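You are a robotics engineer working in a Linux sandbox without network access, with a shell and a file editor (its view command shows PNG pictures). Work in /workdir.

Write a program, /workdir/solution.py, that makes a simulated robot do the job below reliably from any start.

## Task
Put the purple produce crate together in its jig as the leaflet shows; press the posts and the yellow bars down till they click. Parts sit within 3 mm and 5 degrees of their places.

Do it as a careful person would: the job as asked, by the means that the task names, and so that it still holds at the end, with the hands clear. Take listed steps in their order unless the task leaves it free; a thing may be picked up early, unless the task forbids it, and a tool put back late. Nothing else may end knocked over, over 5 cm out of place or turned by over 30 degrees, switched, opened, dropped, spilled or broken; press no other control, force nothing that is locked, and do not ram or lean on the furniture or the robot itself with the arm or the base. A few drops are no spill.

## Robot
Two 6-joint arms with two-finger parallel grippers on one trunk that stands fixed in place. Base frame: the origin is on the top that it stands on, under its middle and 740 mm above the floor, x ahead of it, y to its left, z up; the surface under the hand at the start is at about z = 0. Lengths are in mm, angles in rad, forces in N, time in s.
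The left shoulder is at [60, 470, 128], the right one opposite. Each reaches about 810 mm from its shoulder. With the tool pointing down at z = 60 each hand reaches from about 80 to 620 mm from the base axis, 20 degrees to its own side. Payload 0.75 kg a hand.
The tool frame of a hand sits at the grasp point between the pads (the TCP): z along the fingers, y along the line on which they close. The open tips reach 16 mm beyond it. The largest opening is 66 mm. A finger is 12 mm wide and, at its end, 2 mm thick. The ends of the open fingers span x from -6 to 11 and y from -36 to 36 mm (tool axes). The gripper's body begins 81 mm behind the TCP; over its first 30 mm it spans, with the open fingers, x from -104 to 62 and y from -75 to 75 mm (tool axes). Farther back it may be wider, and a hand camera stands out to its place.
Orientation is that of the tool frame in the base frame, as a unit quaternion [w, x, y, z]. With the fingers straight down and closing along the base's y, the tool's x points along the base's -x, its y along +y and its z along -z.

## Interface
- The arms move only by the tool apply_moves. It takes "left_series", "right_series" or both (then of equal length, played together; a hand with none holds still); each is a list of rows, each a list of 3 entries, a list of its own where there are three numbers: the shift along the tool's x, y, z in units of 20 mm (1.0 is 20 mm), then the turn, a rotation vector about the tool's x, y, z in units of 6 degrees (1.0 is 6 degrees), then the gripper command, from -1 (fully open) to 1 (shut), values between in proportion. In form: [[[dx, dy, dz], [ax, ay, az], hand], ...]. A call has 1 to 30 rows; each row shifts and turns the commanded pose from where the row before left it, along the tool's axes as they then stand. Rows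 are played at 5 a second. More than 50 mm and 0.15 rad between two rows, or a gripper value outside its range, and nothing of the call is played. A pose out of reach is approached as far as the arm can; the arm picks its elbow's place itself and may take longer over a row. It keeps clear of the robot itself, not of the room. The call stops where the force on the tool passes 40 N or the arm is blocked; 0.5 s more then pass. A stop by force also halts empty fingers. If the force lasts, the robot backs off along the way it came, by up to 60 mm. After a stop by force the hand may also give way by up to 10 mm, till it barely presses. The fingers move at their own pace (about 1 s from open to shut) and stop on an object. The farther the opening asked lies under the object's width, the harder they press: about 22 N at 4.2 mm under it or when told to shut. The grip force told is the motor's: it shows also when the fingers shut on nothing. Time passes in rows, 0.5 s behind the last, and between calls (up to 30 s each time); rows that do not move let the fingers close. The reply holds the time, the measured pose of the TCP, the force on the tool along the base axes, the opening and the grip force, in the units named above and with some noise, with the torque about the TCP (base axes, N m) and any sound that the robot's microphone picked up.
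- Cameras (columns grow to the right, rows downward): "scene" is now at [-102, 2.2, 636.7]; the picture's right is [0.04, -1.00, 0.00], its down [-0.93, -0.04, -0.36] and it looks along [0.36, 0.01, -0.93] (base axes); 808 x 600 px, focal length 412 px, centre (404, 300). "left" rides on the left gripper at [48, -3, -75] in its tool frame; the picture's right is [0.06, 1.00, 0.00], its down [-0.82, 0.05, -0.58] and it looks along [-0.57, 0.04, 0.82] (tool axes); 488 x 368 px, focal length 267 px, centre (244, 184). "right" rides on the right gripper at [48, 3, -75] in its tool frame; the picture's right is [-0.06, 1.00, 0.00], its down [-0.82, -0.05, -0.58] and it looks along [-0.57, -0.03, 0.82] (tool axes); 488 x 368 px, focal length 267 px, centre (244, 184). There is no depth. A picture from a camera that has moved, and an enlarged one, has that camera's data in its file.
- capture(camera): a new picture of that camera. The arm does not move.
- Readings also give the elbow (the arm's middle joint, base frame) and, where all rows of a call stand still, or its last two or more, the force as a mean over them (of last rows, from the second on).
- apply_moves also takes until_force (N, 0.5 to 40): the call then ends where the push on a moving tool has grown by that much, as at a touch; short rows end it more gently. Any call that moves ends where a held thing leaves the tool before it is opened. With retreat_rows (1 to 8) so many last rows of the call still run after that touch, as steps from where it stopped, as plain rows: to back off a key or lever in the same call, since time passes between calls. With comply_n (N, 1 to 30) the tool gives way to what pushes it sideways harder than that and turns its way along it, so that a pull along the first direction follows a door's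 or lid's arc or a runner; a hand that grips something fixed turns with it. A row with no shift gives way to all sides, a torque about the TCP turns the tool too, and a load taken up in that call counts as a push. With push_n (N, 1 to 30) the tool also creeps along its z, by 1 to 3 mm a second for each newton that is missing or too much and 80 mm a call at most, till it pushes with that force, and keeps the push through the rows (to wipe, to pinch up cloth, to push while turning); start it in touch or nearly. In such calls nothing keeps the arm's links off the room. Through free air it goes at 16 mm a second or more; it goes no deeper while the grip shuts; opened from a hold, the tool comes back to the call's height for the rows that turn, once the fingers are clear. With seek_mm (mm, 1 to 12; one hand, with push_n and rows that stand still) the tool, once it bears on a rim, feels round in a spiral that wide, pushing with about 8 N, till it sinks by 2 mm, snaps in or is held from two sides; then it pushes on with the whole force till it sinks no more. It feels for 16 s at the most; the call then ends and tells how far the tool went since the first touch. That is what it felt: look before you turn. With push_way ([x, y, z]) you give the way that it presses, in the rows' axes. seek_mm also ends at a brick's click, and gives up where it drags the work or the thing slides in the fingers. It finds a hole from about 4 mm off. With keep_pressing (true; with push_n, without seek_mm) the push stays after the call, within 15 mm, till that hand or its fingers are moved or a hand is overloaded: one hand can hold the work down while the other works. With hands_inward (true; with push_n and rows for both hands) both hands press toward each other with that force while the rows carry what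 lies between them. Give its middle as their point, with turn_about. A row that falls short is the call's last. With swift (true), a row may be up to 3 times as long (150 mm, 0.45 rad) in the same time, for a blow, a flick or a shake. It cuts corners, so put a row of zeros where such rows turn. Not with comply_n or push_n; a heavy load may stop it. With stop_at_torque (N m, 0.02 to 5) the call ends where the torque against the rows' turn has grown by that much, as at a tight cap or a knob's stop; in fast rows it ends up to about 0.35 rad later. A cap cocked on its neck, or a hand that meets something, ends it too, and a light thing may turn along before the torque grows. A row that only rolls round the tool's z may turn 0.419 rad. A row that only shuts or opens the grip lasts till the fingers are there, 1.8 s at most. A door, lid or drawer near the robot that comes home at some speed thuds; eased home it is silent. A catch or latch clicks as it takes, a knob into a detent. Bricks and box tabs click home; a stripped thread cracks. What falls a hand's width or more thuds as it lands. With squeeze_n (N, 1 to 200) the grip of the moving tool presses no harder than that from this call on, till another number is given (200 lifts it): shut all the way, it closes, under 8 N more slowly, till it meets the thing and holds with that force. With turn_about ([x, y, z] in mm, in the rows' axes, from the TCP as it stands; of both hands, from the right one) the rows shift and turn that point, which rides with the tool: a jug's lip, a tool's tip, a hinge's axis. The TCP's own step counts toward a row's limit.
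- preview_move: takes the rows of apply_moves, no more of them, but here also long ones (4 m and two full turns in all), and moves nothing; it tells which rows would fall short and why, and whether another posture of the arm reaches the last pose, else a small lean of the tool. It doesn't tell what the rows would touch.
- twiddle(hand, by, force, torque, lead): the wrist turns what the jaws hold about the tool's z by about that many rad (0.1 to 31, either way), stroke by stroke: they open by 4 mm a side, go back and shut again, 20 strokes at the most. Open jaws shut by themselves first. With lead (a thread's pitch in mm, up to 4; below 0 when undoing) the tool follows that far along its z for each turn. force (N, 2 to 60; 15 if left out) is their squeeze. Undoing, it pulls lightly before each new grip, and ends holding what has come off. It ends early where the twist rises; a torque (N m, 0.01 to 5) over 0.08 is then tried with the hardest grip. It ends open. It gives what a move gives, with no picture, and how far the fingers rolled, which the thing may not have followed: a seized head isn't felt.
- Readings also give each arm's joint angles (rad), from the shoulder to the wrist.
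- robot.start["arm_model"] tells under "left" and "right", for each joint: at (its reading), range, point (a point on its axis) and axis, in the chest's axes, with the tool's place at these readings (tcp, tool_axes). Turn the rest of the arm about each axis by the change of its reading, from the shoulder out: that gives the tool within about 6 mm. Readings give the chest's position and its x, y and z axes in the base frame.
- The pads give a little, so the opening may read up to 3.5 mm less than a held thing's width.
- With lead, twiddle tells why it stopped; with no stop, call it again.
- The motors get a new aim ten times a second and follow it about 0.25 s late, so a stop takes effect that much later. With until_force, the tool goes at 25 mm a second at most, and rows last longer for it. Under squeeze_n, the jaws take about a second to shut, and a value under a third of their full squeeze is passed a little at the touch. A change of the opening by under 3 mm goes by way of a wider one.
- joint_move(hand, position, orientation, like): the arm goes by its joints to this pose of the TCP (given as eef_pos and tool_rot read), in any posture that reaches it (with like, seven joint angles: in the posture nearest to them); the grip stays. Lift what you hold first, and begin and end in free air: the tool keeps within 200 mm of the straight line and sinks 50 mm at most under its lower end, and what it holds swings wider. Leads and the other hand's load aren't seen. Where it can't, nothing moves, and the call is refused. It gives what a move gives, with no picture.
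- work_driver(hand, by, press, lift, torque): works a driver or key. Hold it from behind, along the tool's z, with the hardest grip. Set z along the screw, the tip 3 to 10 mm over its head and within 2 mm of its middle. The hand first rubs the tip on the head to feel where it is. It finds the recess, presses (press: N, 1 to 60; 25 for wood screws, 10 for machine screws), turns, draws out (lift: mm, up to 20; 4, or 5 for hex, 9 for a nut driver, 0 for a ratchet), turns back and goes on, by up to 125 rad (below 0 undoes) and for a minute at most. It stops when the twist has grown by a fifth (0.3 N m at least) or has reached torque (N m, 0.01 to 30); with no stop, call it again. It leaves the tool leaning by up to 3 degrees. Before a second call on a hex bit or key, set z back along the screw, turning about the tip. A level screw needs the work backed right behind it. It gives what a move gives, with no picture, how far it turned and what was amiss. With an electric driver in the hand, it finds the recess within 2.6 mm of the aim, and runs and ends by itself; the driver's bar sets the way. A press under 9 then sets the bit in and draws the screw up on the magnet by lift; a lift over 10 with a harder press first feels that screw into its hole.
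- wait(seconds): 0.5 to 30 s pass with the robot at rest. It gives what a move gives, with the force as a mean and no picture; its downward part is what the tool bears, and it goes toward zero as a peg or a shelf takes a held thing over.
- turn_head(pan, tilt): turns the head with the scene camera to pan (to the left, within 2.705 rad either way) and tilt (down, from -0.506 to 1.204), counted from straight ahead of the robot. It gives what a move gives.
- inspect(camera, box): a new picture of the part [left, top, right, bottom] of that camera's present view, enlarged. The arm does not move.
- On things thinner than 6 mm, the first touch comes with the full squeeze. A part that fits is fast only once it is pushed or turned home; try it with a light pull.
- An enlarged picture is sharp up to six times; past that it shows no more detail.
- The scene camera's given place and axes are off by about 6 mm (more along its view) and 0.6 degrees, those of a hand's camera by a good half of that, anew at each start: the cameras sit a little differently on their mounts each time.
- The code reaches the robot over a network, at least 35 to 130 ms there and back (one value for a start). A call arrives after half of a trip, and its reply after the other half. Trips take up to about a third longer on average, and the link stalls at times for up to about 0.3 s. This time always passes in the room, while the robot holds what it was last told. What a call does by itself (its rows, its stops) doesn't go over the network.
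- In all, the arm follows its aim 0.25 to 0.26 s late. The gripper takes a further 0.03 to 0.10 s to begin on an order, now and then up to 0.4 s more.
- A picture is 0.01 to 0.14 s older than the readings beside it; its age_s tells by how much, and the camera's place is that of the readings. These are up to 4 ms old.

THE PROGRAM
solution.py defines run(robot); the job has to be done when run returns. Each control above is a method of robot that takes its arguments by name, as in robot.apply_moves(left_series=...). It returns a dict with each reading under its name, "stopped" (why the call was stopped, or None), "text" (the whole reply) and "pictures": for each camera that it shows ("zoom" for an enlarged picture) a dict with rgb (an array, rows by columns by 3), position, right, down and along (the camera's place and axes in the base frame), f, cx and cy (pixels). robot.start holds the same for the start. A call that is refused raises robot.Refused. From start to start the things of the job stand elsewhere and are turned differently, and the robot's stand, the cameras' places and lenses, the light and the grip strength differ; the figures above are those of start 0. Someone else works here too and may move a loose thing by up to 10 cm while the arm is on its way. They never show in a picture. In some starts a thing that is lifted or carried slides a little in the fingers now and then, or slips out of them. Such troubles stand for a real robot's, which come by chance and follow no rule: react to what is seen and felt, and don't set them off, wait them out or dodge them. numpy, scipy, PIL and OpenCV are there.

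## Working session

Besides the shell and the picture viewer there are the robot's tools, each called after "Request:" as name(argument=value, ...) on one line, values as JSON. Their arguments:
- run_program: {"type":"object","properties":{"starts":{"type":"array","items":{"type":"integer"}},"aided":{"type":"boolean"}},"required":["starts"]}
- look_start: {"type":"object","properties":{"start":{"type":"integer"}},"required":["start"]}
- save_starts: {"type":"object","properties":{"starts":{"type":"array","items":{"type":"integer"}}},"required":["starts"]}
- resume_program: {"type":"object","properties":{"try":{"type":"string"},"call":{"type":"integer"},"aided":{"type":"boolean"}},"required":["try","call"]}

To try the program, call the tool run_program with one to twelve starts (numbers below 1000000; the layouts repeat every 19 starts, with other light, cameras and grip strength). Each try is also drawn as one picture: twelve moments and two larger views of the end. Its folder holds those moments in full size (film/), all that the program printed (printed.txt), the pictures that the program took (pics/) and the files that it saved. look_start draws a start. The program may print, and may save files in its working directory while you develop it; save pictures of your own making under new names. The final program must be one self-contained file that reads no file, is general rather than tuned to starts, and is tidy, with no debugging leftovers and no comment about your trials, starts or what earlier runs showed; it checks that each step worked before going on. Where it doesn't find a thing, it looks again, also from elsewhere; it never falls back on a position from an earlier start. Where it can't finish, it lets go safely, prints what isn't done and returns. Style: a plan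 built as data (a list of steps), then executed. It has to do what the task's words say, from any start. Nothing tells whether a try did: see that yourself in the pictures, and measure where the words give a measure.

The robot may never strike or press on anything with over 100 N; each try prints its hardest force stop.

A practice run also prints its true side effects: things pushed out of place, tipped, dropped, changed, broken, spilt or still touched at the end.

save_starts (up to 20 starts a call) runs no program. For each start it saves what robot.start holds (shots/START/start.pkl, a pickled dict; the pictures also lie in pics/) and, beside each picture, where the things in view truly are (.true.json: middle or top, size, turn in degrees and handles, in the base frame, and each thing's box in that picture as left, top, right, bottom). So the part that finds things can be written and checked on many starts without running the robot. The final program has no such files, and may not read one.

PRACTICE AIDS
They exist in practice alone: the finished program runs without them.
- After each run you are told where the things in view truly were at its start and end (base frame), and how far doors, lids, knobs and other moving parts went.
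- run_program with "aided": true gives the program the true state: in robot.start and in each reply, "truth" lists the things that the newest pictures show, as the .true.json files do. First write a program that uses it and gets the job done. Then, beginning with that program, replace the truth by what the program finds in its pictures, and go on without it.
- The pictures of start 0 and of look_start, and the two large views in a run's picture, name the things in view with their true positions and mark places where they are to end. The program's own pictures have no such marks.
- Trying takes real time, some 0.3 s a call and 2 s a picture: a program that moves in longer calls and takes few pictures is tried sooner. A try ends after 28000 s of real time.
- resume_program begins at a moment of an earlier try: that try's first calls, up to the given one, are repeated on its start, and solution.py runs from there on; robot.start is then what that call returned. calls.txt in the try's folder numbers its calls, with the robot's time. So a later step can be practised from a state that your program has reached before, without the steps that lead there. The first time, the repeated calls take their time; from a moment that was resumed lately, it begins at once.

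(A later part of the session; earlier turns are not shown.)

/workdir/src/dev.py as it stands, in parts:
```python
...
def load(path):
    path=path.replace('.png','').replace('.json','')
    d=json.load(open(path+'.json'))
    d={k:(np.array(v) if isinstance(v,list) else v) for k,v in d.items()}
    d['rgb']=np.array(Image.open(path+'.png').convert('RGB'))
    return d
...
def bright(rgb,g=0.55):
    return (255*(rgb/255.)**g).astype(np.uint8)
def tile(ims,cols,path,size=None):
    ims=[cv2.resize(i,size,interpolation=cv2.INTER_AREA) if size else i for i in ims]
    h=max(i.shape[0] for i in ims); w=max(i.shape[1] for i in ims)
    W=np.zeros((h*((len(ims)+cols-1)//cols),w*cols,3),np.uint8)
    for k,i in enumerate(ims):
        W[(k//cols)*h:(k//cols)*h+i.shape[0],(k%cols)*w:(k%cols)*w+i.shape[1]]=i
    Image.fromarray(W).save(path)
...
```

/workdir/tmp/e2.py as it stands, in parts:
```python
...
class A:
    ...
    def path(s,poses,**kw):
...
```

```bash
cd /workdir; cat src/e_eyes.py src/dev.py tmp/t11.py tmp/e3.py
```

```text
# ---------------------------------------------------------------- looking

# The kit: each part's kind, the holder that it comes in, and its place there.
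KIT = {f"post {i + 1}": ("post", "block", shift(x, y, 6))
       for i, (x, y) in enumerate(((31, 31), (-31, 31), (-31, -31), (31, -31)))}
KIT.update({name: (name[:-2], "stand", shift(0, y, 8))
            for name, y in (("short wall 1", -66), ("short wall 2", -22), ("long wall 1", 22), ("long wall 2", 66))})
KIT.update({"bar 1": ("bar", None, None), "bar 2": ("bar", None, None)})


def kind_of(name):
    return KIT[name][0]


def shape_of(name):
    return {"floor": FLOOR, "block": BLOCK, "stand": STAND}.get(name) or SHAPES[kind_of(name)]


def level(a, z=None):
    return shift(a[0, 3], a[1, 3], a[2, 3] if z is None else z) @ turn(z=yaw_of(a))


class Bench:
    """The robot, its cameras and what is known of the things on the table."""

    def __init__(self, robot):
        self.robot = robot
        self.arms = {side: Arm(robot, side) for side in ("left", "right")}
        self.lens = {name: View(picture) for name, picture in robot.start["pictures"].items()}
        self.scene_error = np.eye(4)
        self.poses = {"scene": self.lens["scene"].told}
        self.stocked = {name for name in KIT if KIT[name][1]}  # still in their holders
        self.placed = set()

    def view(self, camera, points=None, margin=8):
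        """A new picture, enlarged about these points if any are given."""
        if points is None:
            return View(self.robot.capture(camera=camera)["pictures"][camera])
        lens = self.lens[camera]
        eye = self.poses["scene"] if camera == "scene" else self.arms[camera].tool @ self.arms[camera].mount
        at = lens.pixels(carry(inv(eye), points))
        low, high = at.min(0) - margin, at.max(0) + margin
        size = lens.size * np.clip(((high - low) / lens.size).max(), 1 / 6, 1)
        low = np.clip((low + high - size) / 2, 0, lens.size - size)
        box = [int(round(v)) for v in np.r_[low, low + size]]
        return View(self.robot.inspect(camera=camera, box=box)["pictures"]["zoom"])

    def close_up(self, name, camera="scene", margin=8):
        return self.view(camera, carry(self.poses[name], shape_of(name).corners()), margin)

    def state(self):
        """All poses, with those of the hands, their cameras and what they hold brought up to date."""
        for side, arm in self.arms.items():
            self.poses[side] = arm.tool
            self.poses[side + " camera"] = arm.tool @ arm.mount
            self.poses[side + " forearm"] = arm.forearm()
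            if arm.load:
                self.poses[arm.load] = arm.tool @ arm.hold
        return dict(self.poses)

    def sight(self, view, camera, name, weight=1.0):
        cover = [(shape_of(other), other) for other in [*KIT, "floor", "block", "stand"] if other != name and other in self.poses]
        for side, arm in self.arms.items():
            cover += [(hand_shape(arm.opening), side), (FOREARM, side + " forearm")]
        return Sight(view, camera if camera == "scene" else camera + " camera", shape_of(name), name, cover, weight)

    # -- the floor and the hands

    def find_floor(self):
        """Finds the crate's floor, and from it where the scene camera truly is."""
        whole = self.view("scene")
        poses = dict(self.state(), floor=shift(200, 0, FLOOR_TOP))
        sights = [self.sight(whole, "scene", "floor")]
        trials = around(poses["floor"], (0, 100, 4), (1, 120, 4), (5, 16 * DEG, 2 * DEG))
        fits = [fit(dict(poses, floor=t), ["floor"], sights, [(None, "floor", t, spread(8, 1))], (6, 4, 3))[0]
                for t in hunt(sights, poses, "floor", trials)]
        poses = max(fits, key=sights[0].match)
        halves = [carry(poses["floor"], [(x, y, 0) for x in (-110, 110) for y in ys]) for ys in ((-155, 0), (0, 155))]
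        sights = [self.sight(self.view("scene", half), "scene", "floor") for half in halves]
        poses = fit(poses, ["floor"], sights, reaches=(8, 4))[0]
        ties = [(None, "floor", level(poses["floor"], FLOOR_TOP), spread((50, 50, 0.01), (0.001, 0.001, 20))),
                (None, "scene", whole.told, spread(6, 0.6))]
        poses = fit(poses, ["floor", "scene"], sights, ties, (8, 4, 3, 3))[0]
        if min(s.match(poses) for s in sights) < 0.55:
            return False
        self.poses.update(floor=poses["floor"], scene=poses["scene"])
        self.scene_error = inv(whole.told) @ poses["scene"]
        return True

    def find_fingers(self, arm):
        """Finds where the hand's camera sits, from the fingertips in its picture."""
        view = self.view(arm.side, carry(arm.tool, [(0, -45, 20), (0, 45, 20), (15, 0, -10)]))
        sights = [Sight(view, "eye", hand_shape(arm.opening), "tool", solid=False)]
        poses, ties = dict(tool=np.eye(4), eye=arm.mount), [(None, "eye", arm.mount, spread(4, 0.35))]
        trials = around(arm.mount, (0, 9, 1), (1, 9, 1), (2, 12, 1.5))
        poses = max((fit(dict(poses, eye=t), ["eye"], sights, ties, (12, 8, 4, 3))[0]
                     for t in hunt(sights, poses, "eye", trials, 5)), key=sights[0].match)
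        if sights[0].match(poses) < 0.55:
            return False
        arm.mount = poses["eye"]
        return True

    def find_hand(self, arm):
        """Finds the hand from its picture of the floor, knowing little beforehand."""
        eye, poses, doubt = arm.side + " camera", self.state(), arm.uncertainty()
        sights = [self.sight(self.view(arm.side), arm.side, "floor")]
        wide = np.clip(3 * np.sqrt(np.diag(doubt))[3:], 1.5 * DEG, 10 * DEG)
        wrist = around(arm.tool @ shift(z=-200), (3, wide[0], 0.6 * DEG), (4, wide[1], 0.6 * DEG), (5, wide[2], 1.5 * DEG))
        ties = [(arm.side, eye, arm.mount, RIGID), (None, arm.side, arm.tool, np.linalg.inv(doubt))]
        fits = [fit({**poses, eye: t, arm.side: t @ inv(arm.mount)}, [arm.side, eye], sights, ties, (10, 6, 4, 3))
                for t in hunt(sights, poses, eye, wrist @ shift(z=200) @ arm.mount, 5)]
        poses, covariance = max(fits, key=lambda f: sights[0].match(f[0]))
        note('find_hand', arm.side, sights[0].match(poses), six(inv(arm.tool) @ poses[arm.side]))
        if sights[0].match(poses) < 0.55:
            return False
        arm.learn(poses[arm.side], covariance[:6, :6])
        return True

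    # -- the loose parts

    def refine(self, names, views, slack, reaches=(10, 6, 4, 3)):
        """Fits parts to pictures of the scene camera.  Returns the poses and the poorest match."""
        poses = self.state()
        sights = [self.sight(view, "scene", name) for view in views for name in names]
        poses = fit(poses, names, sights, [(None, name, poses[name], slack) for name in names], reaches)[0]
        return poses, min(matches(sights, poses).values())

    def find_holder(self, holder):
        """Finds the block of posts or the stand of walls, with the parts that are still in it."""
        names = [name for name in KIT if name in self.stocked and KIT[name][1] == holder]
        colour, height, reach = ("wood", 15, 36) if holder == "block" else ("purple", 60, 48)
        whole, camera = self.view("scene"), self.poses["scene"]
        patches = blobs(whole, camera, colour, height, 900)
        patches.sort(key=lambda p: abs(p[:, 1].mean() - self.poses.get(holder, shift(y=-280 if holder == "block" else 280))[1, 3]))
        inner = {"post": [(x, y, z) for x in (-9, 9) for y in (-9, 9) for z in (35, 70, 105)],
                 "long wall": [(x, 0, z) for x in np.linspace(-104, 104, 7) for z in (40, 70, 92)],
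                 "short wall": [(x, 0, z) for x in np.linspace(-64, 64, 5) for z in (40, 70, 92)]}
        points = np.vstack([carry(KIT[name][2], inner[kind_of(name)]) for name in names])
        middle = shift(*-np.mean([KIT[name][2][:2, 3] for name in names], 0)) if holder == "stand" else np.eye(4)
        for patch in patches[:3]:
            centre = shift(*(patch[:, :2].min(0) + patch[:, :2].max(0)) / 2)
            trials = around(centre, (0, reach, 3), (1, reach, 3), (5, np.pi, 3 * DEG)) @ middle
            shares = coloured(whole, camera, trials, points, "black" if holder == "block" else "purple")
            if holder == "block":
                shares += 0.5 * coloured(whole, camera, trials, [(x, y, 12) for x in (-46, 0, 46) for y in (-46, 0, 46)], "wood")
            best = trials[np.argsort(-shares)[:1500]]
            view = self.view("scene", carry(best[0], np.vstack([carry(KIT[name][2], shape_of(name).corners()) for name in names])), 14)
            results = []
            for start in distinct(best, lambda t: np.vstack([(t @ KIT[name][2])[:3, 3] for name in names]), 4):
                for lean in ((0,) if holder == "block" else (3.3 * DEG, -3.3 * DEG)):
                    results.append(self.fit_holder(holder, names, start, lean, view))
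            poses, match = max(results, key=lambda result: result[1])
            note('find_holder', holder, [round(r[1], 2) for r in results], six(poses[holder]))
            if match > 0.4:
                self.poses.update({name: poses[name] for name in [holder, *names]})
                return True
        return False

    def fit_holder(self, holder, names, start, lean, view):
        places = {name: KIT[name][2] @ shift(z=11) @ turn(x=lean) @ shift(z=-11) for name in names}
        self.poses.update({name: start @ place for name, place in places.items()}, **{holder: start})
        poses = self.state()
        sights = [self.sight(view, "scene", name) for name in names]
        whole = Sight(view, "scene", joined(sights, poses, holder), holder, solid=False)
        start = hunt([whole], poses, holder, around(start, (0, 7, 1), (1, 7, 1), (5, 6 * DEG, DEG)), 4, 1)[0]
        poses.update({name: start @ place for name, place in places.items()}, **{holder: start})
        ties = [(None, holder, start, spread((10, 10, 0.2), (0.05, 0.05, 10)))]
        poses = fit(poses, [holder, *names], sights, ties + [(holder, n, places[n], spread(0.2, 0.2)) for n in names], (8, 5))[0]
        slack = spread((1, 1, 0.2), (1, 1, 2)) if holder == "block" else spread((6, 1, 0.2), (1.5, 0.2, 0.5))
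        poses = fit(poses, [holder, *names], sights, ties + [(holder, n, places[n], slack) for n in names], (6, 4, 3))[0]
        return poses, np.mean(list(matches(sights, poses).values()))

    def find_bars(self, names):
        """Finds the bars that lie on the table; each name goes to the one nearest to where it was."""
        whole, found = self.view("scene"), []
        for patch in blobs(whole, self.poses["scene"], "yellow", BAR_THICKNESS, 2500):
            (x, y), (a, b), angle = cv2.minAreaRect(np.float32(patch[:, :2]))
            if not (140 < max(a, b) < 205 and min(a, b) < 50):
                continue
            name = names[0]
            before = self.poses.get(name)
            self.poses[name] = shift(x, y) @ turn(z=(angle + 90 * (b > a)) * DEG)
            view = self.close_up(name)
            self.poses[name] = hunt([self.sight(view, "scene", name)], self.state(), name,
                                    around(self.poses[name], (0, 20, 1), (1, 6, 1), (5, 3 * DEG, 0.5 * DEG)), 5, 1)[0]
            poses, match = self.refine([name], [view], spread((5, 5, 0.05), (0.05, 0.05, 5)))
            note('find_bar', match, six(poses[name]))
            self.poses.pop(name)
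            if before is not None:
                self.poses[name] = before
            if match > 0.45:
                found.append(poses[name])
        for name in names:
            if not found:
                return False
            was = self.poses.get(name, self.poses["floor"])[:2, 3]
            self.poses[name] = found.pop(int(np.argmin([np.linalg.norm(p[:2, 3] - was) for p in found])))
        return True

import numpy as np, json, cv2, glob, pickle
from PIL import Image
def load(path):
    path=path.replace('.png','').replace('.json','')
    d=json.load(open(path+'.json'))
    d={k:(np.array(v) if isinstance(v,list) else v) for k,v in d.items()}
    d['rgb']=np.array(Image.open(path+'.png').convert('RGB'))
    return d
def backproj(p,u,v,z):
    d=p['along']+p['right']*(u-p['cx'])/p['f']+p['down']*(v-p['cy'])/p['f']
    return p['position']+d*(z-p['position'][2])/d[2]
def bright(rgb,g=0.55):
    return (255*(rgb/255.)**g).astype(np.uint8)
def tile(ims,cols,path,size=None):
    ims=[cv2.resize(i,size,interpolation=cv2.INTER_AREA) if size else i for i in ims]
    h=max(i.shape[0] for i in ims); w=max(i.shape[1] for i in ims)
    W=np.zeros((h*((len(ims)+cols-1)//cols),w*cols,3),np.uint8)
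    for k,i in enumerate(ims):
        W[(k//cols)*h:(k//cols)*h+i.shape[0],(k%cols)*w:(k%cols)*w+i.shape[1]]=i
    Image.fromarray(W).save(path)
def draw(view,sights,poses,width=1.5,g=0.6,scale=1):
    im=cv2.resize(bright(view.rgb,g),None,fx=scale,fy=scale,interpolation=cv2.INTER_CUBIC)
    for s in sights:
        if s.view is not view: continue
        s.search(poses,4)
        if not len(s.points): continue
        _,_,at,_,_=s.project(poses); _,_,gap,w=s.misses(poses,width)
        for a,ww in zip(at,w):
            c=(0,255,0) if ww>0.4 else ((255,255,0) if ww>0.1 else (255,0,0))
            cv2.circle(im,tuple(int(round(((x+.5)*scale-.5)*16)) for x in a),18,c,-1,cv2.LINE_AA,4)
    return im
np.set_printoptions(precision=2,suppress=True,linewidth=170)
def six(T):
    from scipy.spatial.transform import Rotation
    return np.r_[T[:3,3],np.degrees(Rotation.from_matrix(T[:3,:3]).as_rotvec())]
class Fake:
    """Offline robot: serves the start pictures, enlarging by interpolation."""
    def __init__(s,n): s.start=pickle.load(open(f'/workdir/shots/{n}/start.pkl','rb')); s.truth=json.load(open(f'/workdir/shots/{n}/pics/000_scene.true.json'))['things']
    def capture(s,camera): return {'pictures':{camera:s.start['pictures'][camera]}}
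    def inspect(s,camera,box):
        p=dict(s.start['pictures'][camera]); h,w=p['rgb'].shape[:2]; k=min(w/(box[2]-box[0]),h/(box[3]-box[1]),1.5)
        p['rgb']=cv2.resize(p['rgb'][box[1]:box[3],box[0]:box[2]],None,fx=k,fy=k,interpolation=cv2.INTER_CUBIC)
        p['f']*=k; p['cx']=(p['cx']-box[0])*k; p['cy']=(p['cy']-box[1])*k
        return {'pictures':{'zoom':p}}
import sys,time; sys.path[:0]=['/workdir','/workdir/src']
import lib
from lib import *; from dev import *
if len(sys.argv)>3: lib.note=lambda *a:None
for s in range(int(sys.argv[1]),int(sys.argv[2])):
    r=Fake(s); b=Bench(r); t=time.time()
    ok=[b.find_floor(),b.find_holder('block'),b.find_holder('stand'),b.find_bars(['bar 1','bar 2'])]
    f=[x for x in r.truth if x['name']=='crate floor'][0]; W=shift(*f['centre'][:2],24)@inv(b.poses['floor'])
    err=[]
    for n in KIT:
        if n in b.poses:
            c=carry(W@b.poses[n],(0,0,{'post':61,'bar':10}.get(kind_of(n),47)))
            err.append(min(np.linalg.norm(c-x['centre']) for x in r.truth if kind_of(n).split()[0] in x['name']))
    print(s,ok,np.round(err,1),round(time.time()-t),flush=True)
import pickle
def truth(robot,name): return [t for t in robot.start['truth'] if t['name']==name]
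def run(robot):
    b=Bench(robot); L,R=b.arms['left'],b.arms['right']
    for a in (L,R):
        r=robot.joint_move(hand=a.side,position=a.reply[a.side+'_eef_pos'],orientation=a.reply[a.side+'_tool_rot']); a.note(r); print(r['stopped'],offset(a.command,a.read).round(3))
        a.park()
    print('floor',b.find_floor(),b.poses['floor'])
    W=b.poses['floor']@shift(-199,0,-24)
    log={'poses':b.poses}
    def snap(name,cam,*a,**k):
        v=b.view(cam,*a,**k); log[name]=(v,{s:(x.tool,x.mount,x.opening) for s,x in b.arms.items()})
    for a in (L,R):
        for op in (66,30,0):
            a.fingers(op)
            snap(f'f_{a.side}_{op}',a.side)
            snap(f'fz_{a.side}_{op}',a.side,np.array([(0,-40,20),(0,40,20),(15,0,-10)]),a.mount)
        a.fingers(66)
        b.calibrate(a); a.park()
    t=truth(robot,'corner post')[0]
    G=W@shift(*t['centre'][:2],95)@turn(z=wrap(t['yaw']*DEG,np.pi/2))@DOWN
    R.fingers(44)
    R.go(shift(z=140)@G,shift(z=60)@G); R.settle(shift(z=55)@G,0.1,6)
    snap('above',"right"); R.go(shift(z=5)@G,pace=10); R.settle(G); snap('at','right')
    R.fingers(0); print(R.reply['text']); snap('held','right')
    R.go(shift(z=150)@G,pace=12); snap('held2','right')
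    snap('held3','right',np.array([(12,-20,100),(12,20,100),(12,0,-10)]),R.mount)
    for i,(tilt,yaw) in enumerate([(60,0),(60,45)]):
        T=shift(200,-120,260)@turn(x=tilt*DEG)@turn(z=(90+yaw)*DEG)@DOWN
        R.go(T)
        snap(f'post_a{i}','scene',carry(R.tool,[(0,0,-40),(0,0,100)]))
        snap(f'post_b{i}','scene',carry(R.tool,[(0,0,90)]))
    R.go(shift(z=150)@G)
    R.park()
    t=truth(robot,'short crate wall')[1]
    G=W@shift(*t['centre'][:2],95)@turn(z=t['yaw']*DEG)@DOWN
    L.fingers(34)
    L.go(shift(z=140)@G,shift(z=40)@G); snap('wabove','left'); L.go(shift(z=5)@G,pace=10); L.settle(G); snap('wat','left')
    L.fingers(0); print(L.reply['text']); snap('wheld','left')
    L.go(shift(z=150)@G,pace=12); snap('wheld2','left')
    for i,(tilt,yaw) in enumerate([(0,-90),(-45,-90),(-60,0)]):
        T=shift(200,100,260)@(turn(y=-tilt*DEG) if yaw else turn(x=tilt*DEG))@turn(z=yaw*DEG)@DOWN
        L.go(T)
        snap(f'wall_a{i}','scene',carry(L.tool,[(x,0,z) for x in (-70,70) for z in (-10,90)]))
    pickle.dump({k:((dict(rgb=v[0].rgb,f=v[0].f,cx=v[0].centre[0]+.5,cy=v[0].centre[1]+.5,position=v[0].told[:3,3],right=v[0].told[:3,0],down=v[0].told[:3,1],along=v[0].told[:3,2]),v[1]) if k!='poses' else v) for k,v in log.items()},open('log.pkl','wb'))
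```

View /workdir/start0/pics/000_scene.png

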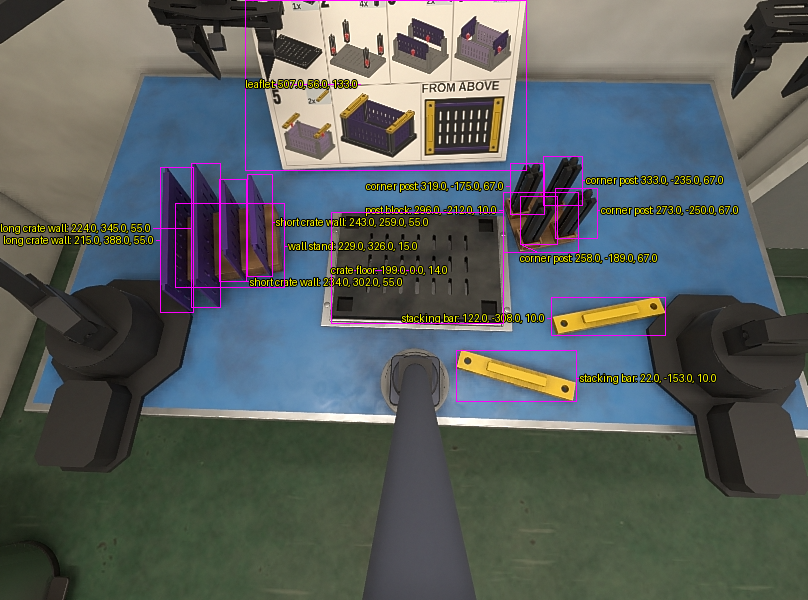

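```bash
cd /workdir; ls runs/005_start0 runs/005_start0/film runs/006_start0; cat runs/005_start0/printed.txt | head -60; python3 -c "
import json
d=json.load(open('shots/0/pics/000_scene.true.json'))
print(d.keys())
for t in d['things']: print(t)
"
```

```text
runs/005_start0:
calls.txt
film
film.png
log.pkl
pics
printed.txt
solution.py

runs/005_start0/film:
00_0s.png
01_6s.png
02_12s.png
03_26s.png
04_41s.png
05_55s.png
06_61s.png
07_73s.png
08_91s.png
09_103s.png
10_110s.png
11_124s.png

runs/006_start0:
calls.txt
film
film.png
pics
printed.txt
solution.py
None [ 0.048 -0.032  2.601 -0.006  0.006 -0.   ]
None [ 0.356  0.004  2.208  0.     0.006 -0.   ]
floor 0.8701194426394363 [[ 9.99993772e-01 -3.52930699e-03 -4.17318782e-08  1.95927328e+02]
 [ 3.52930699e-03  9.99993772e-01  3.96057618e-08 -6.30334020e-01]
 [ 4.15918373e-08 -3.97527998e-08  1.00000000e+00  2.39999870e+01]
 [ 0.00000000e+00  0.00000000e+00  0.00000000e+00  1.00000000e+00]]
find_hand left 0.87 332 [-4.532  3.374 -4.081 -0.079  0.008 -0.058]
find_hand left 0.87 270 [ 5.017e+00  4.950e-01  4.650e-01  2.000e-03 -1.500e-02 -3.000e-03]
find_hand left 0.91 287 [ 0.181  0.314  0.197 -0.005  0.     0.002]
find_hand right 0.88 351 [ 2.788 -1.111 -3.96   0.034 -0.    -0.012]
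find_hand right 0.85 263 [ 9.627e+00  2.846e+00  1.097e+00 -9.000e-03  3.000e-03 -1.000e-03]
find_hand right 0.92 282 [-0.028 -0.567 -0.426  0.003 -0.003  0.001]
   settle [ 1.84 -0.92  7.13] [0.67 0.96 0.05] [ -0.3 -13.   -9.4  -2.    2.   -0.6]
   settle [ 1.49 -1.5   0.65] [ 0.18  0.33 -0.16] [ 1.3  2.  -4.8 -1.3 -3.6  4.3]
   settle [-0.72  0.48  0.94] [-0.01 -0.16 -0.05] [-0.7 -2.2 -0.6  1.7  4.9 -0.3]
   settle [-0.12  0.64 -0.55] [-0.14 -0.06  0.43] [-0.4  0.4  1.4 -1.2  0.5 -7.6]
   settle [ 0.72  0.82 -0.27] [ 0.21 -0.02 -0.27] [-4.9 -1.   2.2  3.1 -3.2 -1. ]
   settle [-1.2  -0.91  0.56] [-0.24 -0.06  0.07] [ 5.6  0.7 -2.8 -2.6  5.6  5.2]
   settle [ 3.18 -0.92  6.13] [0.71 0.93 0.01] [ -3.3 -12.3  -7.3  -1.1  -0.8  -3. ]
   settle [ 1.04 -2.23  2.54] [ 0.32  0.42 -0.09] [ 3.2 -2.6 -6.2 -0.4 -0.5  5. ]
   settle [-0.59  1.74  0.45] [-0.2  -0.1   0.14] [-1.8 -3.1  2.4 -1.7  4.4 -3.5]
   settle [ 0.98 -0.13 -0.06] [ 0.03 -0.19  0.14] [-3.   3.9 -4.8  2.9  3.  -6.7]
   settle [-0.92 -0.86 -0.86] [ 0.04 -0.08 -0.08] [ 2.8  1.2  1.7  1.5 -2.3  3.5]
time: 74.6
left_eef_pos: [250.7, 423.9, 254.3]
left_tool_rot: [-0.02, 0.033, 0.999, -0.037]
left_wrist_force: [-0.2, 0.2, -0.6]
left_mean force: [0.18, -0.29, -0.34]
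left_torque: [0.02, 0.01, -0.03]
left_opening: 66.0
left_finger_force: 0.0
left_joint angles: [0.157, -0.515, 0.0, 1.97, 0.079, 1.719, 0.099]
left_elbow: [-34.5, 485.7, 416.0]
right_eef_pos: [261.7, -189.0, 91.9]
right_tool_rot: [-0.017, -0.114, 0.993, 0.004]
right_wrist_force: [1.2, 1.3, 4.0]
right_mean force: [0.55, 0.49, 2.69]
right_torque: [-0.01, 0.09, -0.04]
right_opening: 23.4
right_finger_force: 22.0
right_joint angles: [0.93, 0.068, 0.0, 1.958, 0.035, 1.134, 0.686]
right_elbow: [108.2, -406.0, 422.1]
right joints allow a turn about the tool's z of: [2.269, -3.665]
chest position: [-0.0, -0.0, 127.9]
chest axes: [[1.0, 0.0, 0.0], [0.0, 1.0, 0.0], [0.0, 0.0, 1.0]]
head pan, tilt: [0.038, 1.201]
   settle [2.13 2.46 4.64] [-0.67  0.34 -0.21] [ -2.7  -6.2 -11.1   0.4   4.2  -6.6]
   settle [0.75 1.49 1.94] [-0.35  0.28  0.1 ] [ 1.2 -2.9 -4.3 -1.6 -0.5  3.7]
   settle [-1.04 -1.08 -0.03] [ 0.2  -0.21  0.09] [ 0.3 -1.5  1.7  1.7  4.7  1.3]
   settle [ 0.15  0.49 -0.63] [-0.17 -0.05  0.07] [-1.2  1.3  1.1  2.5 -4.5 -1.1]
   settle [-0.57  1.12  0.33] [-0.12  0.21  0.09] [ 5.3 -0.6 -0.6 -2.4 -2.4  7.8]
time: 111.1
left_eef_pos: [236.5, 260.9, 92.2]
left_tool_rot: [-0.036, -0.099, 0.994, -0.019]
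left_wrist_force: [0.1, -0.2, 1.7]
left_mean force: [0.35, -0.5, 1.68]
left_torque: [-0.02, -0.05, 0.07]
left_opening: 7.6
left_finger_force: 21.9
left_joint angles: [0.812, -0.155, 0.0, 2.222, 0.091, 1.093, 0.967]
dict_keys(['time_s', 'things'])
{'name': 'long crate wall', 'centre': [215.0, 388.0, 55.0], 'size': [217.0, 10.0, 94.0], 'yaw': 13.0, 'tilt': 3, 'foot_top_z': [8.0, 102.0], 'box': [160, 167, 193, 312]}
{'name': 'long crate wall', 'centre': [224.0, 345.0, 55.0], 'size': [217.0, 10.0, 94.0], 'yaw': 13.0, 'tilt': 3, 'foot_top_z': [8.0, 102.0], 'box': [191, 163, 220, 307]}
{'name': 'short crate wall', 'centre': [234.0, 302.0, 55.0], 'size': [137.0, 10.0, 94.0], 'yaw': 13.0, 'tilt': 3, 'foot_top_z': [8.0, 102.0], 'box': [219, 179, 246, 281]}
{'name': 'short crate wall', 'centre': [243.0, 259.0, 55.0], 'size': [137.0, 10.0, 94.0], 'yaw': 13.0, 'tilt': 3, 'foot_top_z': [8.0, 102.0], 'box': [247, 174, 272, 276]}
{'name': 'corner post', 'centre': [258.0, -189.0, 67.0], 'size': [24.0, 24.0, 122.0], 'yaw': -76.0, 'tilt': 0, 'foot_top_z': [6.0, 128.0], 'box': [520, 196, 557, 244]}
{'name': 'corner post', 'centre': [319.0, -175.0, 67.0], 'size': [24.0, 24.0, 122.0], 'yaw': -76.0, 'tilt': 0, 'foot_top_z': [6.0, 128.0], 'box': [510, 163, 544, 214]}
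{'name': 'corner post', 'centre': [273.0, -250.0, 67.0], 'size': [24.0, 24.0, 122.0], 'yaw': -76.0, 'tilt': 0, 'foot_top_z': [6.0, 128.0], 'box': [555, 188, 597, 238]}
{'name': 'corner post', 'centre': [333.0, -235.0, 67.0], 'size': [24.0, 24.0, 122.0], 'yaw': -76.0, 'tilt': 0, 'foot_top_z': [6.0, 128.0], 'box': [543, 156, 582, 205]}
{'name': 'stacking bar', 'centre': [22.0, -153.0, 10.0], 'size': [28.0, 178.0, 20.0], 'yaw': -15.0, 'tilt': 0, 'foot_top_z': [0.0, 20.0], 'box': [456, 350, 576, 401]}
{'name': 'stacking bar', 'centre': [122.0, -308.0, 10.0], 'size': [28.0, 178.0, 20.0], 'yaw': 13.0, 'tilt': 0, 'foot_top_z': [0.0, 20.0], 'box': [551, 297, 665, 335]}
{'name': 'leaflet', 'centre': [507.0, 56.0, 133.0], 'size': [420.0, 193.0, 265.0], 'yaw': -86.0, 'tilt': 0, 'foot_top_z': [0.0, 265.0], 'box': [245, 0, 526, 170]}
{'name': 'wall stand', 'centre': [229.0, 326.0, 15.0], 'size': [172.0, 120.0, 30.0], 'yaw': -77.0, 'tilt': 0, 'foot_top_z': [0.0, 30.0], 'box': [175, 203, 284, 287]}
{'name': 'post block', 'centre': [296.0, -212.0, 10.0], 'size': [100.0, 100.0, 20.0], 'yaw': -76.0, 'tilt': 0, 'foot_top_z': [0.0, 20.0], 'box': [503, 192, 578, 252]}
{'name': 'crate floor', 'centre': [199.0, 0.0, 14.0], 'size': [270.0, 190.0, 20.0], 'yaw': -90.0, 'tilt': 0, 'foot_top_z': [4.0, 24.0], 'box': [331, 212, 503, 323]}
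```

```bash
cd /workdir; head -30 runs/005_start0/calls.txt | cut -c1-200; wc -l runs/005_start0/calls.txt; ls runs/005_start0/pics | head; python3 - <<'E'
import pickle
s=pickle.load(open('shots/0/start.pkl','rb'))
print(s.keys()); print(s['arm_model']['right'])
E
```

```text
1 0.8 s joint_move
2 3.0 s apply_moves
3 3.7 s joint_move
4 5.5 s apply_moves
5 5.6 s capture
6 6.9 s inspect
7 7.0 s inspect
8 7.8 s apply_moves
9 7.9 s capture
10 8.0 s inspect
11 9.1 s apply_moves
12 9.2 s capture
13 9.2 s inspect
14 10.4 s apply_moves
15 10.4 s capture
16 10.5 s inspect
17 12.0 s apply_moves
18 15.0 s apply_moves
19 15.1 s capture
20 19.7 s apply_moves
21 19.7 s capture
22 22.6 s apply_moves
23 22.6 s capture
24 25.7 s apply_moves
25 26.4 s apply_moves
26 26.5 s capture
27 26.5 s inspect
28 27.7 s apply_moves
29 27.8 s capture
30 27.8 s inspect
90 runs/005_start0/calls.txt
000_left.json
000_left.png
000_right.json
000_right.png
000_scene.json
000_scene.png
006_scene.json
006_scene.png
007_zoom.json
007_zoom.png
dict_keys(['stopped', 'text', 'time', 'left_eef_pos', 'left_tool_rot', 'left_wrist_force', 'left_torque', 'left_opening', 'left_finger_force', 'left_joint angles', 'left_elbow', 'right_eef_pos', 'right_tool_rot', 'right_wrist_force', 'right_torque', 'right_opening', 'right_finger_force', 'right_joint angles', 'right_elbow', 'chest position', 'chest axes', 'head pan, tilt', 'pictures', 'arm_model'])
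{'at': [0.00384, -0.06702, 0.0, 1.71374, -0.00209, 1.51477, 0.00471], 'range': [[-3.05433, 3.05433], [-1.81514, 1.22173], [0.0, 0.0], [0.03491, 3.10669], [-3.05433, 3.05433], [-1.8326, 2.19911], [-3.05433, 3.05433]], 'point': [[60.0, -470.0, -48.0], [60.0, -470.0, 0.0], [60.0, -470.0, 0.0], [99.3, -469.9, 303.4], [298.7, -469.1, 288.2], [398.4, -468.7, 280.6], [396.4, -468.9, 175.9]], 'axis': [[0.0, 0.0, 1.0], [-0.0038, 1.0, 0.0], [0.0, 0.0, 0.0], [-0.0038, 1.0, 0.0], [0.9971, 0.0038, -0.0758], [-0.004, 1.0, -0.0021], [-0.0198, -0.0022, -0.9998]], 'slides': [False, False, False, False, False, False, False], 'tcp': [394.6, -469.2, 80.9], 'tool_axes': [[-0.9998, 0.0016, 0.019], [0.0016, 1.0, -0.0022], [-0.019, -0.0022, -0.9998]]}
```

View /workdir/runs/005_start0/film.png

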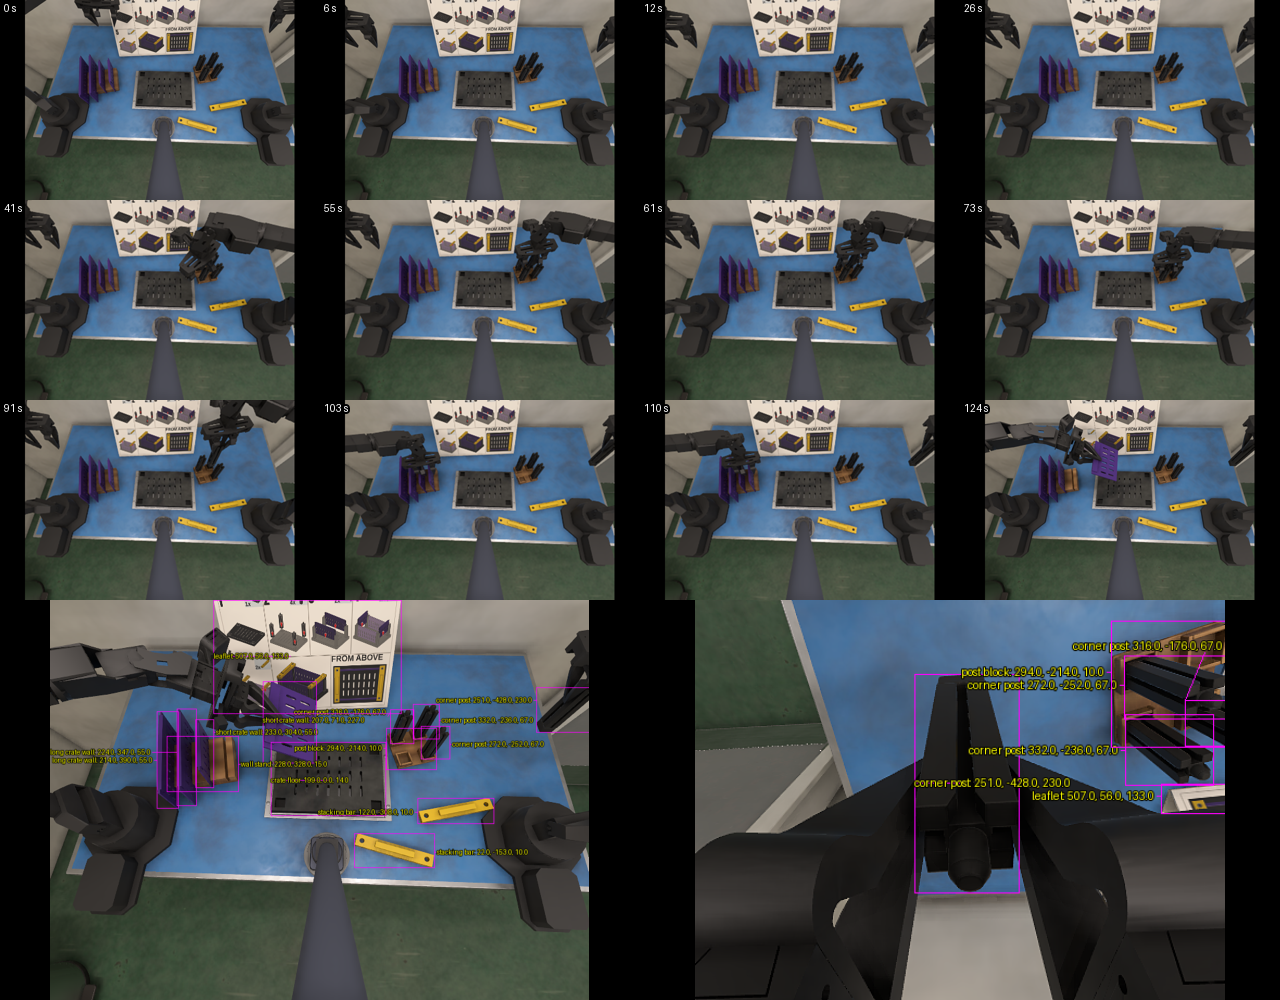

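```bash
cd /workdir; python3 - <<'E'
import pickle,sys
sys.path[:0]=['src']
from dev import *
L=pickle.load(open('runs/005_start0/log.pkl','rb'))
for k,v in L.items():
    if k!='poses': print(k,v[0]['rgb'].shape,round(v[0]['f']),round(v[0]['cx']),round(v[0]['cy']))
tile([bright(L[k][0]['rgb']) for k in ['above','at','held2','held3','wabove','wheld2','post_a0','wall_a0','fz_left_30']],3,'tmp/a.png',(488,368))
E
cat runs/005_start0/pics/007_zoom.json
```

```text
f_left_66 (368, 488, 3) 267 244 184
fz_left_66 (368, 488, 3) 597 246 265
f_left_30 (368, 488, 3) 267 244 184
fz_left_30 (368, 488, 3) 597 246 265
f_left_0 (368, 488, 3) 267 244 184
fz_left_0 (368, 488, 3) 597 246 265
f_right_66 (368, 488, 3) 267 244 184
fz_right_66 (368, 488, 3) 588 247 269
f_right_30 (368, 488, 3) 267 244 184
fz_right_30 (368, 488, 3) 588 247 269
f_right_0 (368, 488, 3) 267 244 184
fz_right_0 (368, 488, 3) 588 247 269
above (368, 488, 3) 267 244 184
at (368, 488, 3) 267 244 184
held (368, 488, 3) 267 244 184
held2 (368, 488, 3) 267 244 184
held3 (368, 488, 3) 923 256 437
post_a0 (600, 808, 3) 2471 -202 1014
post_b0 (600, 808, 3) 2465 102 910
post_a1 (600, 808, 3) 2471 -202 1014
post_b1 (600, 808, 3) 2471 104 918
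wabove (368, 488, 3) 267 244 184
wat (368, 488, 3) 267 244 184
wheld (368, 488, 3) 267 244 184
wheld2 (368, 488, 3) 267 244 184
wall_a0 (600, 808, 3) 2343 825 929
wall_a1 (600, 808, 3) 2353 818 851
wall_a2 (600, 808, 3) 1740 588 799
{"position": [-102.0, 2.2, 636.7], "right": [0.0382, -0.9993, 0.0], "down": [-0.9314, -0.0356, -0.3624], "along": [0.3621, 0.0138, -0.932], "f": 1765.0, "cx": 138.3, "cy": 437.1, "age_s": 0.048}
```

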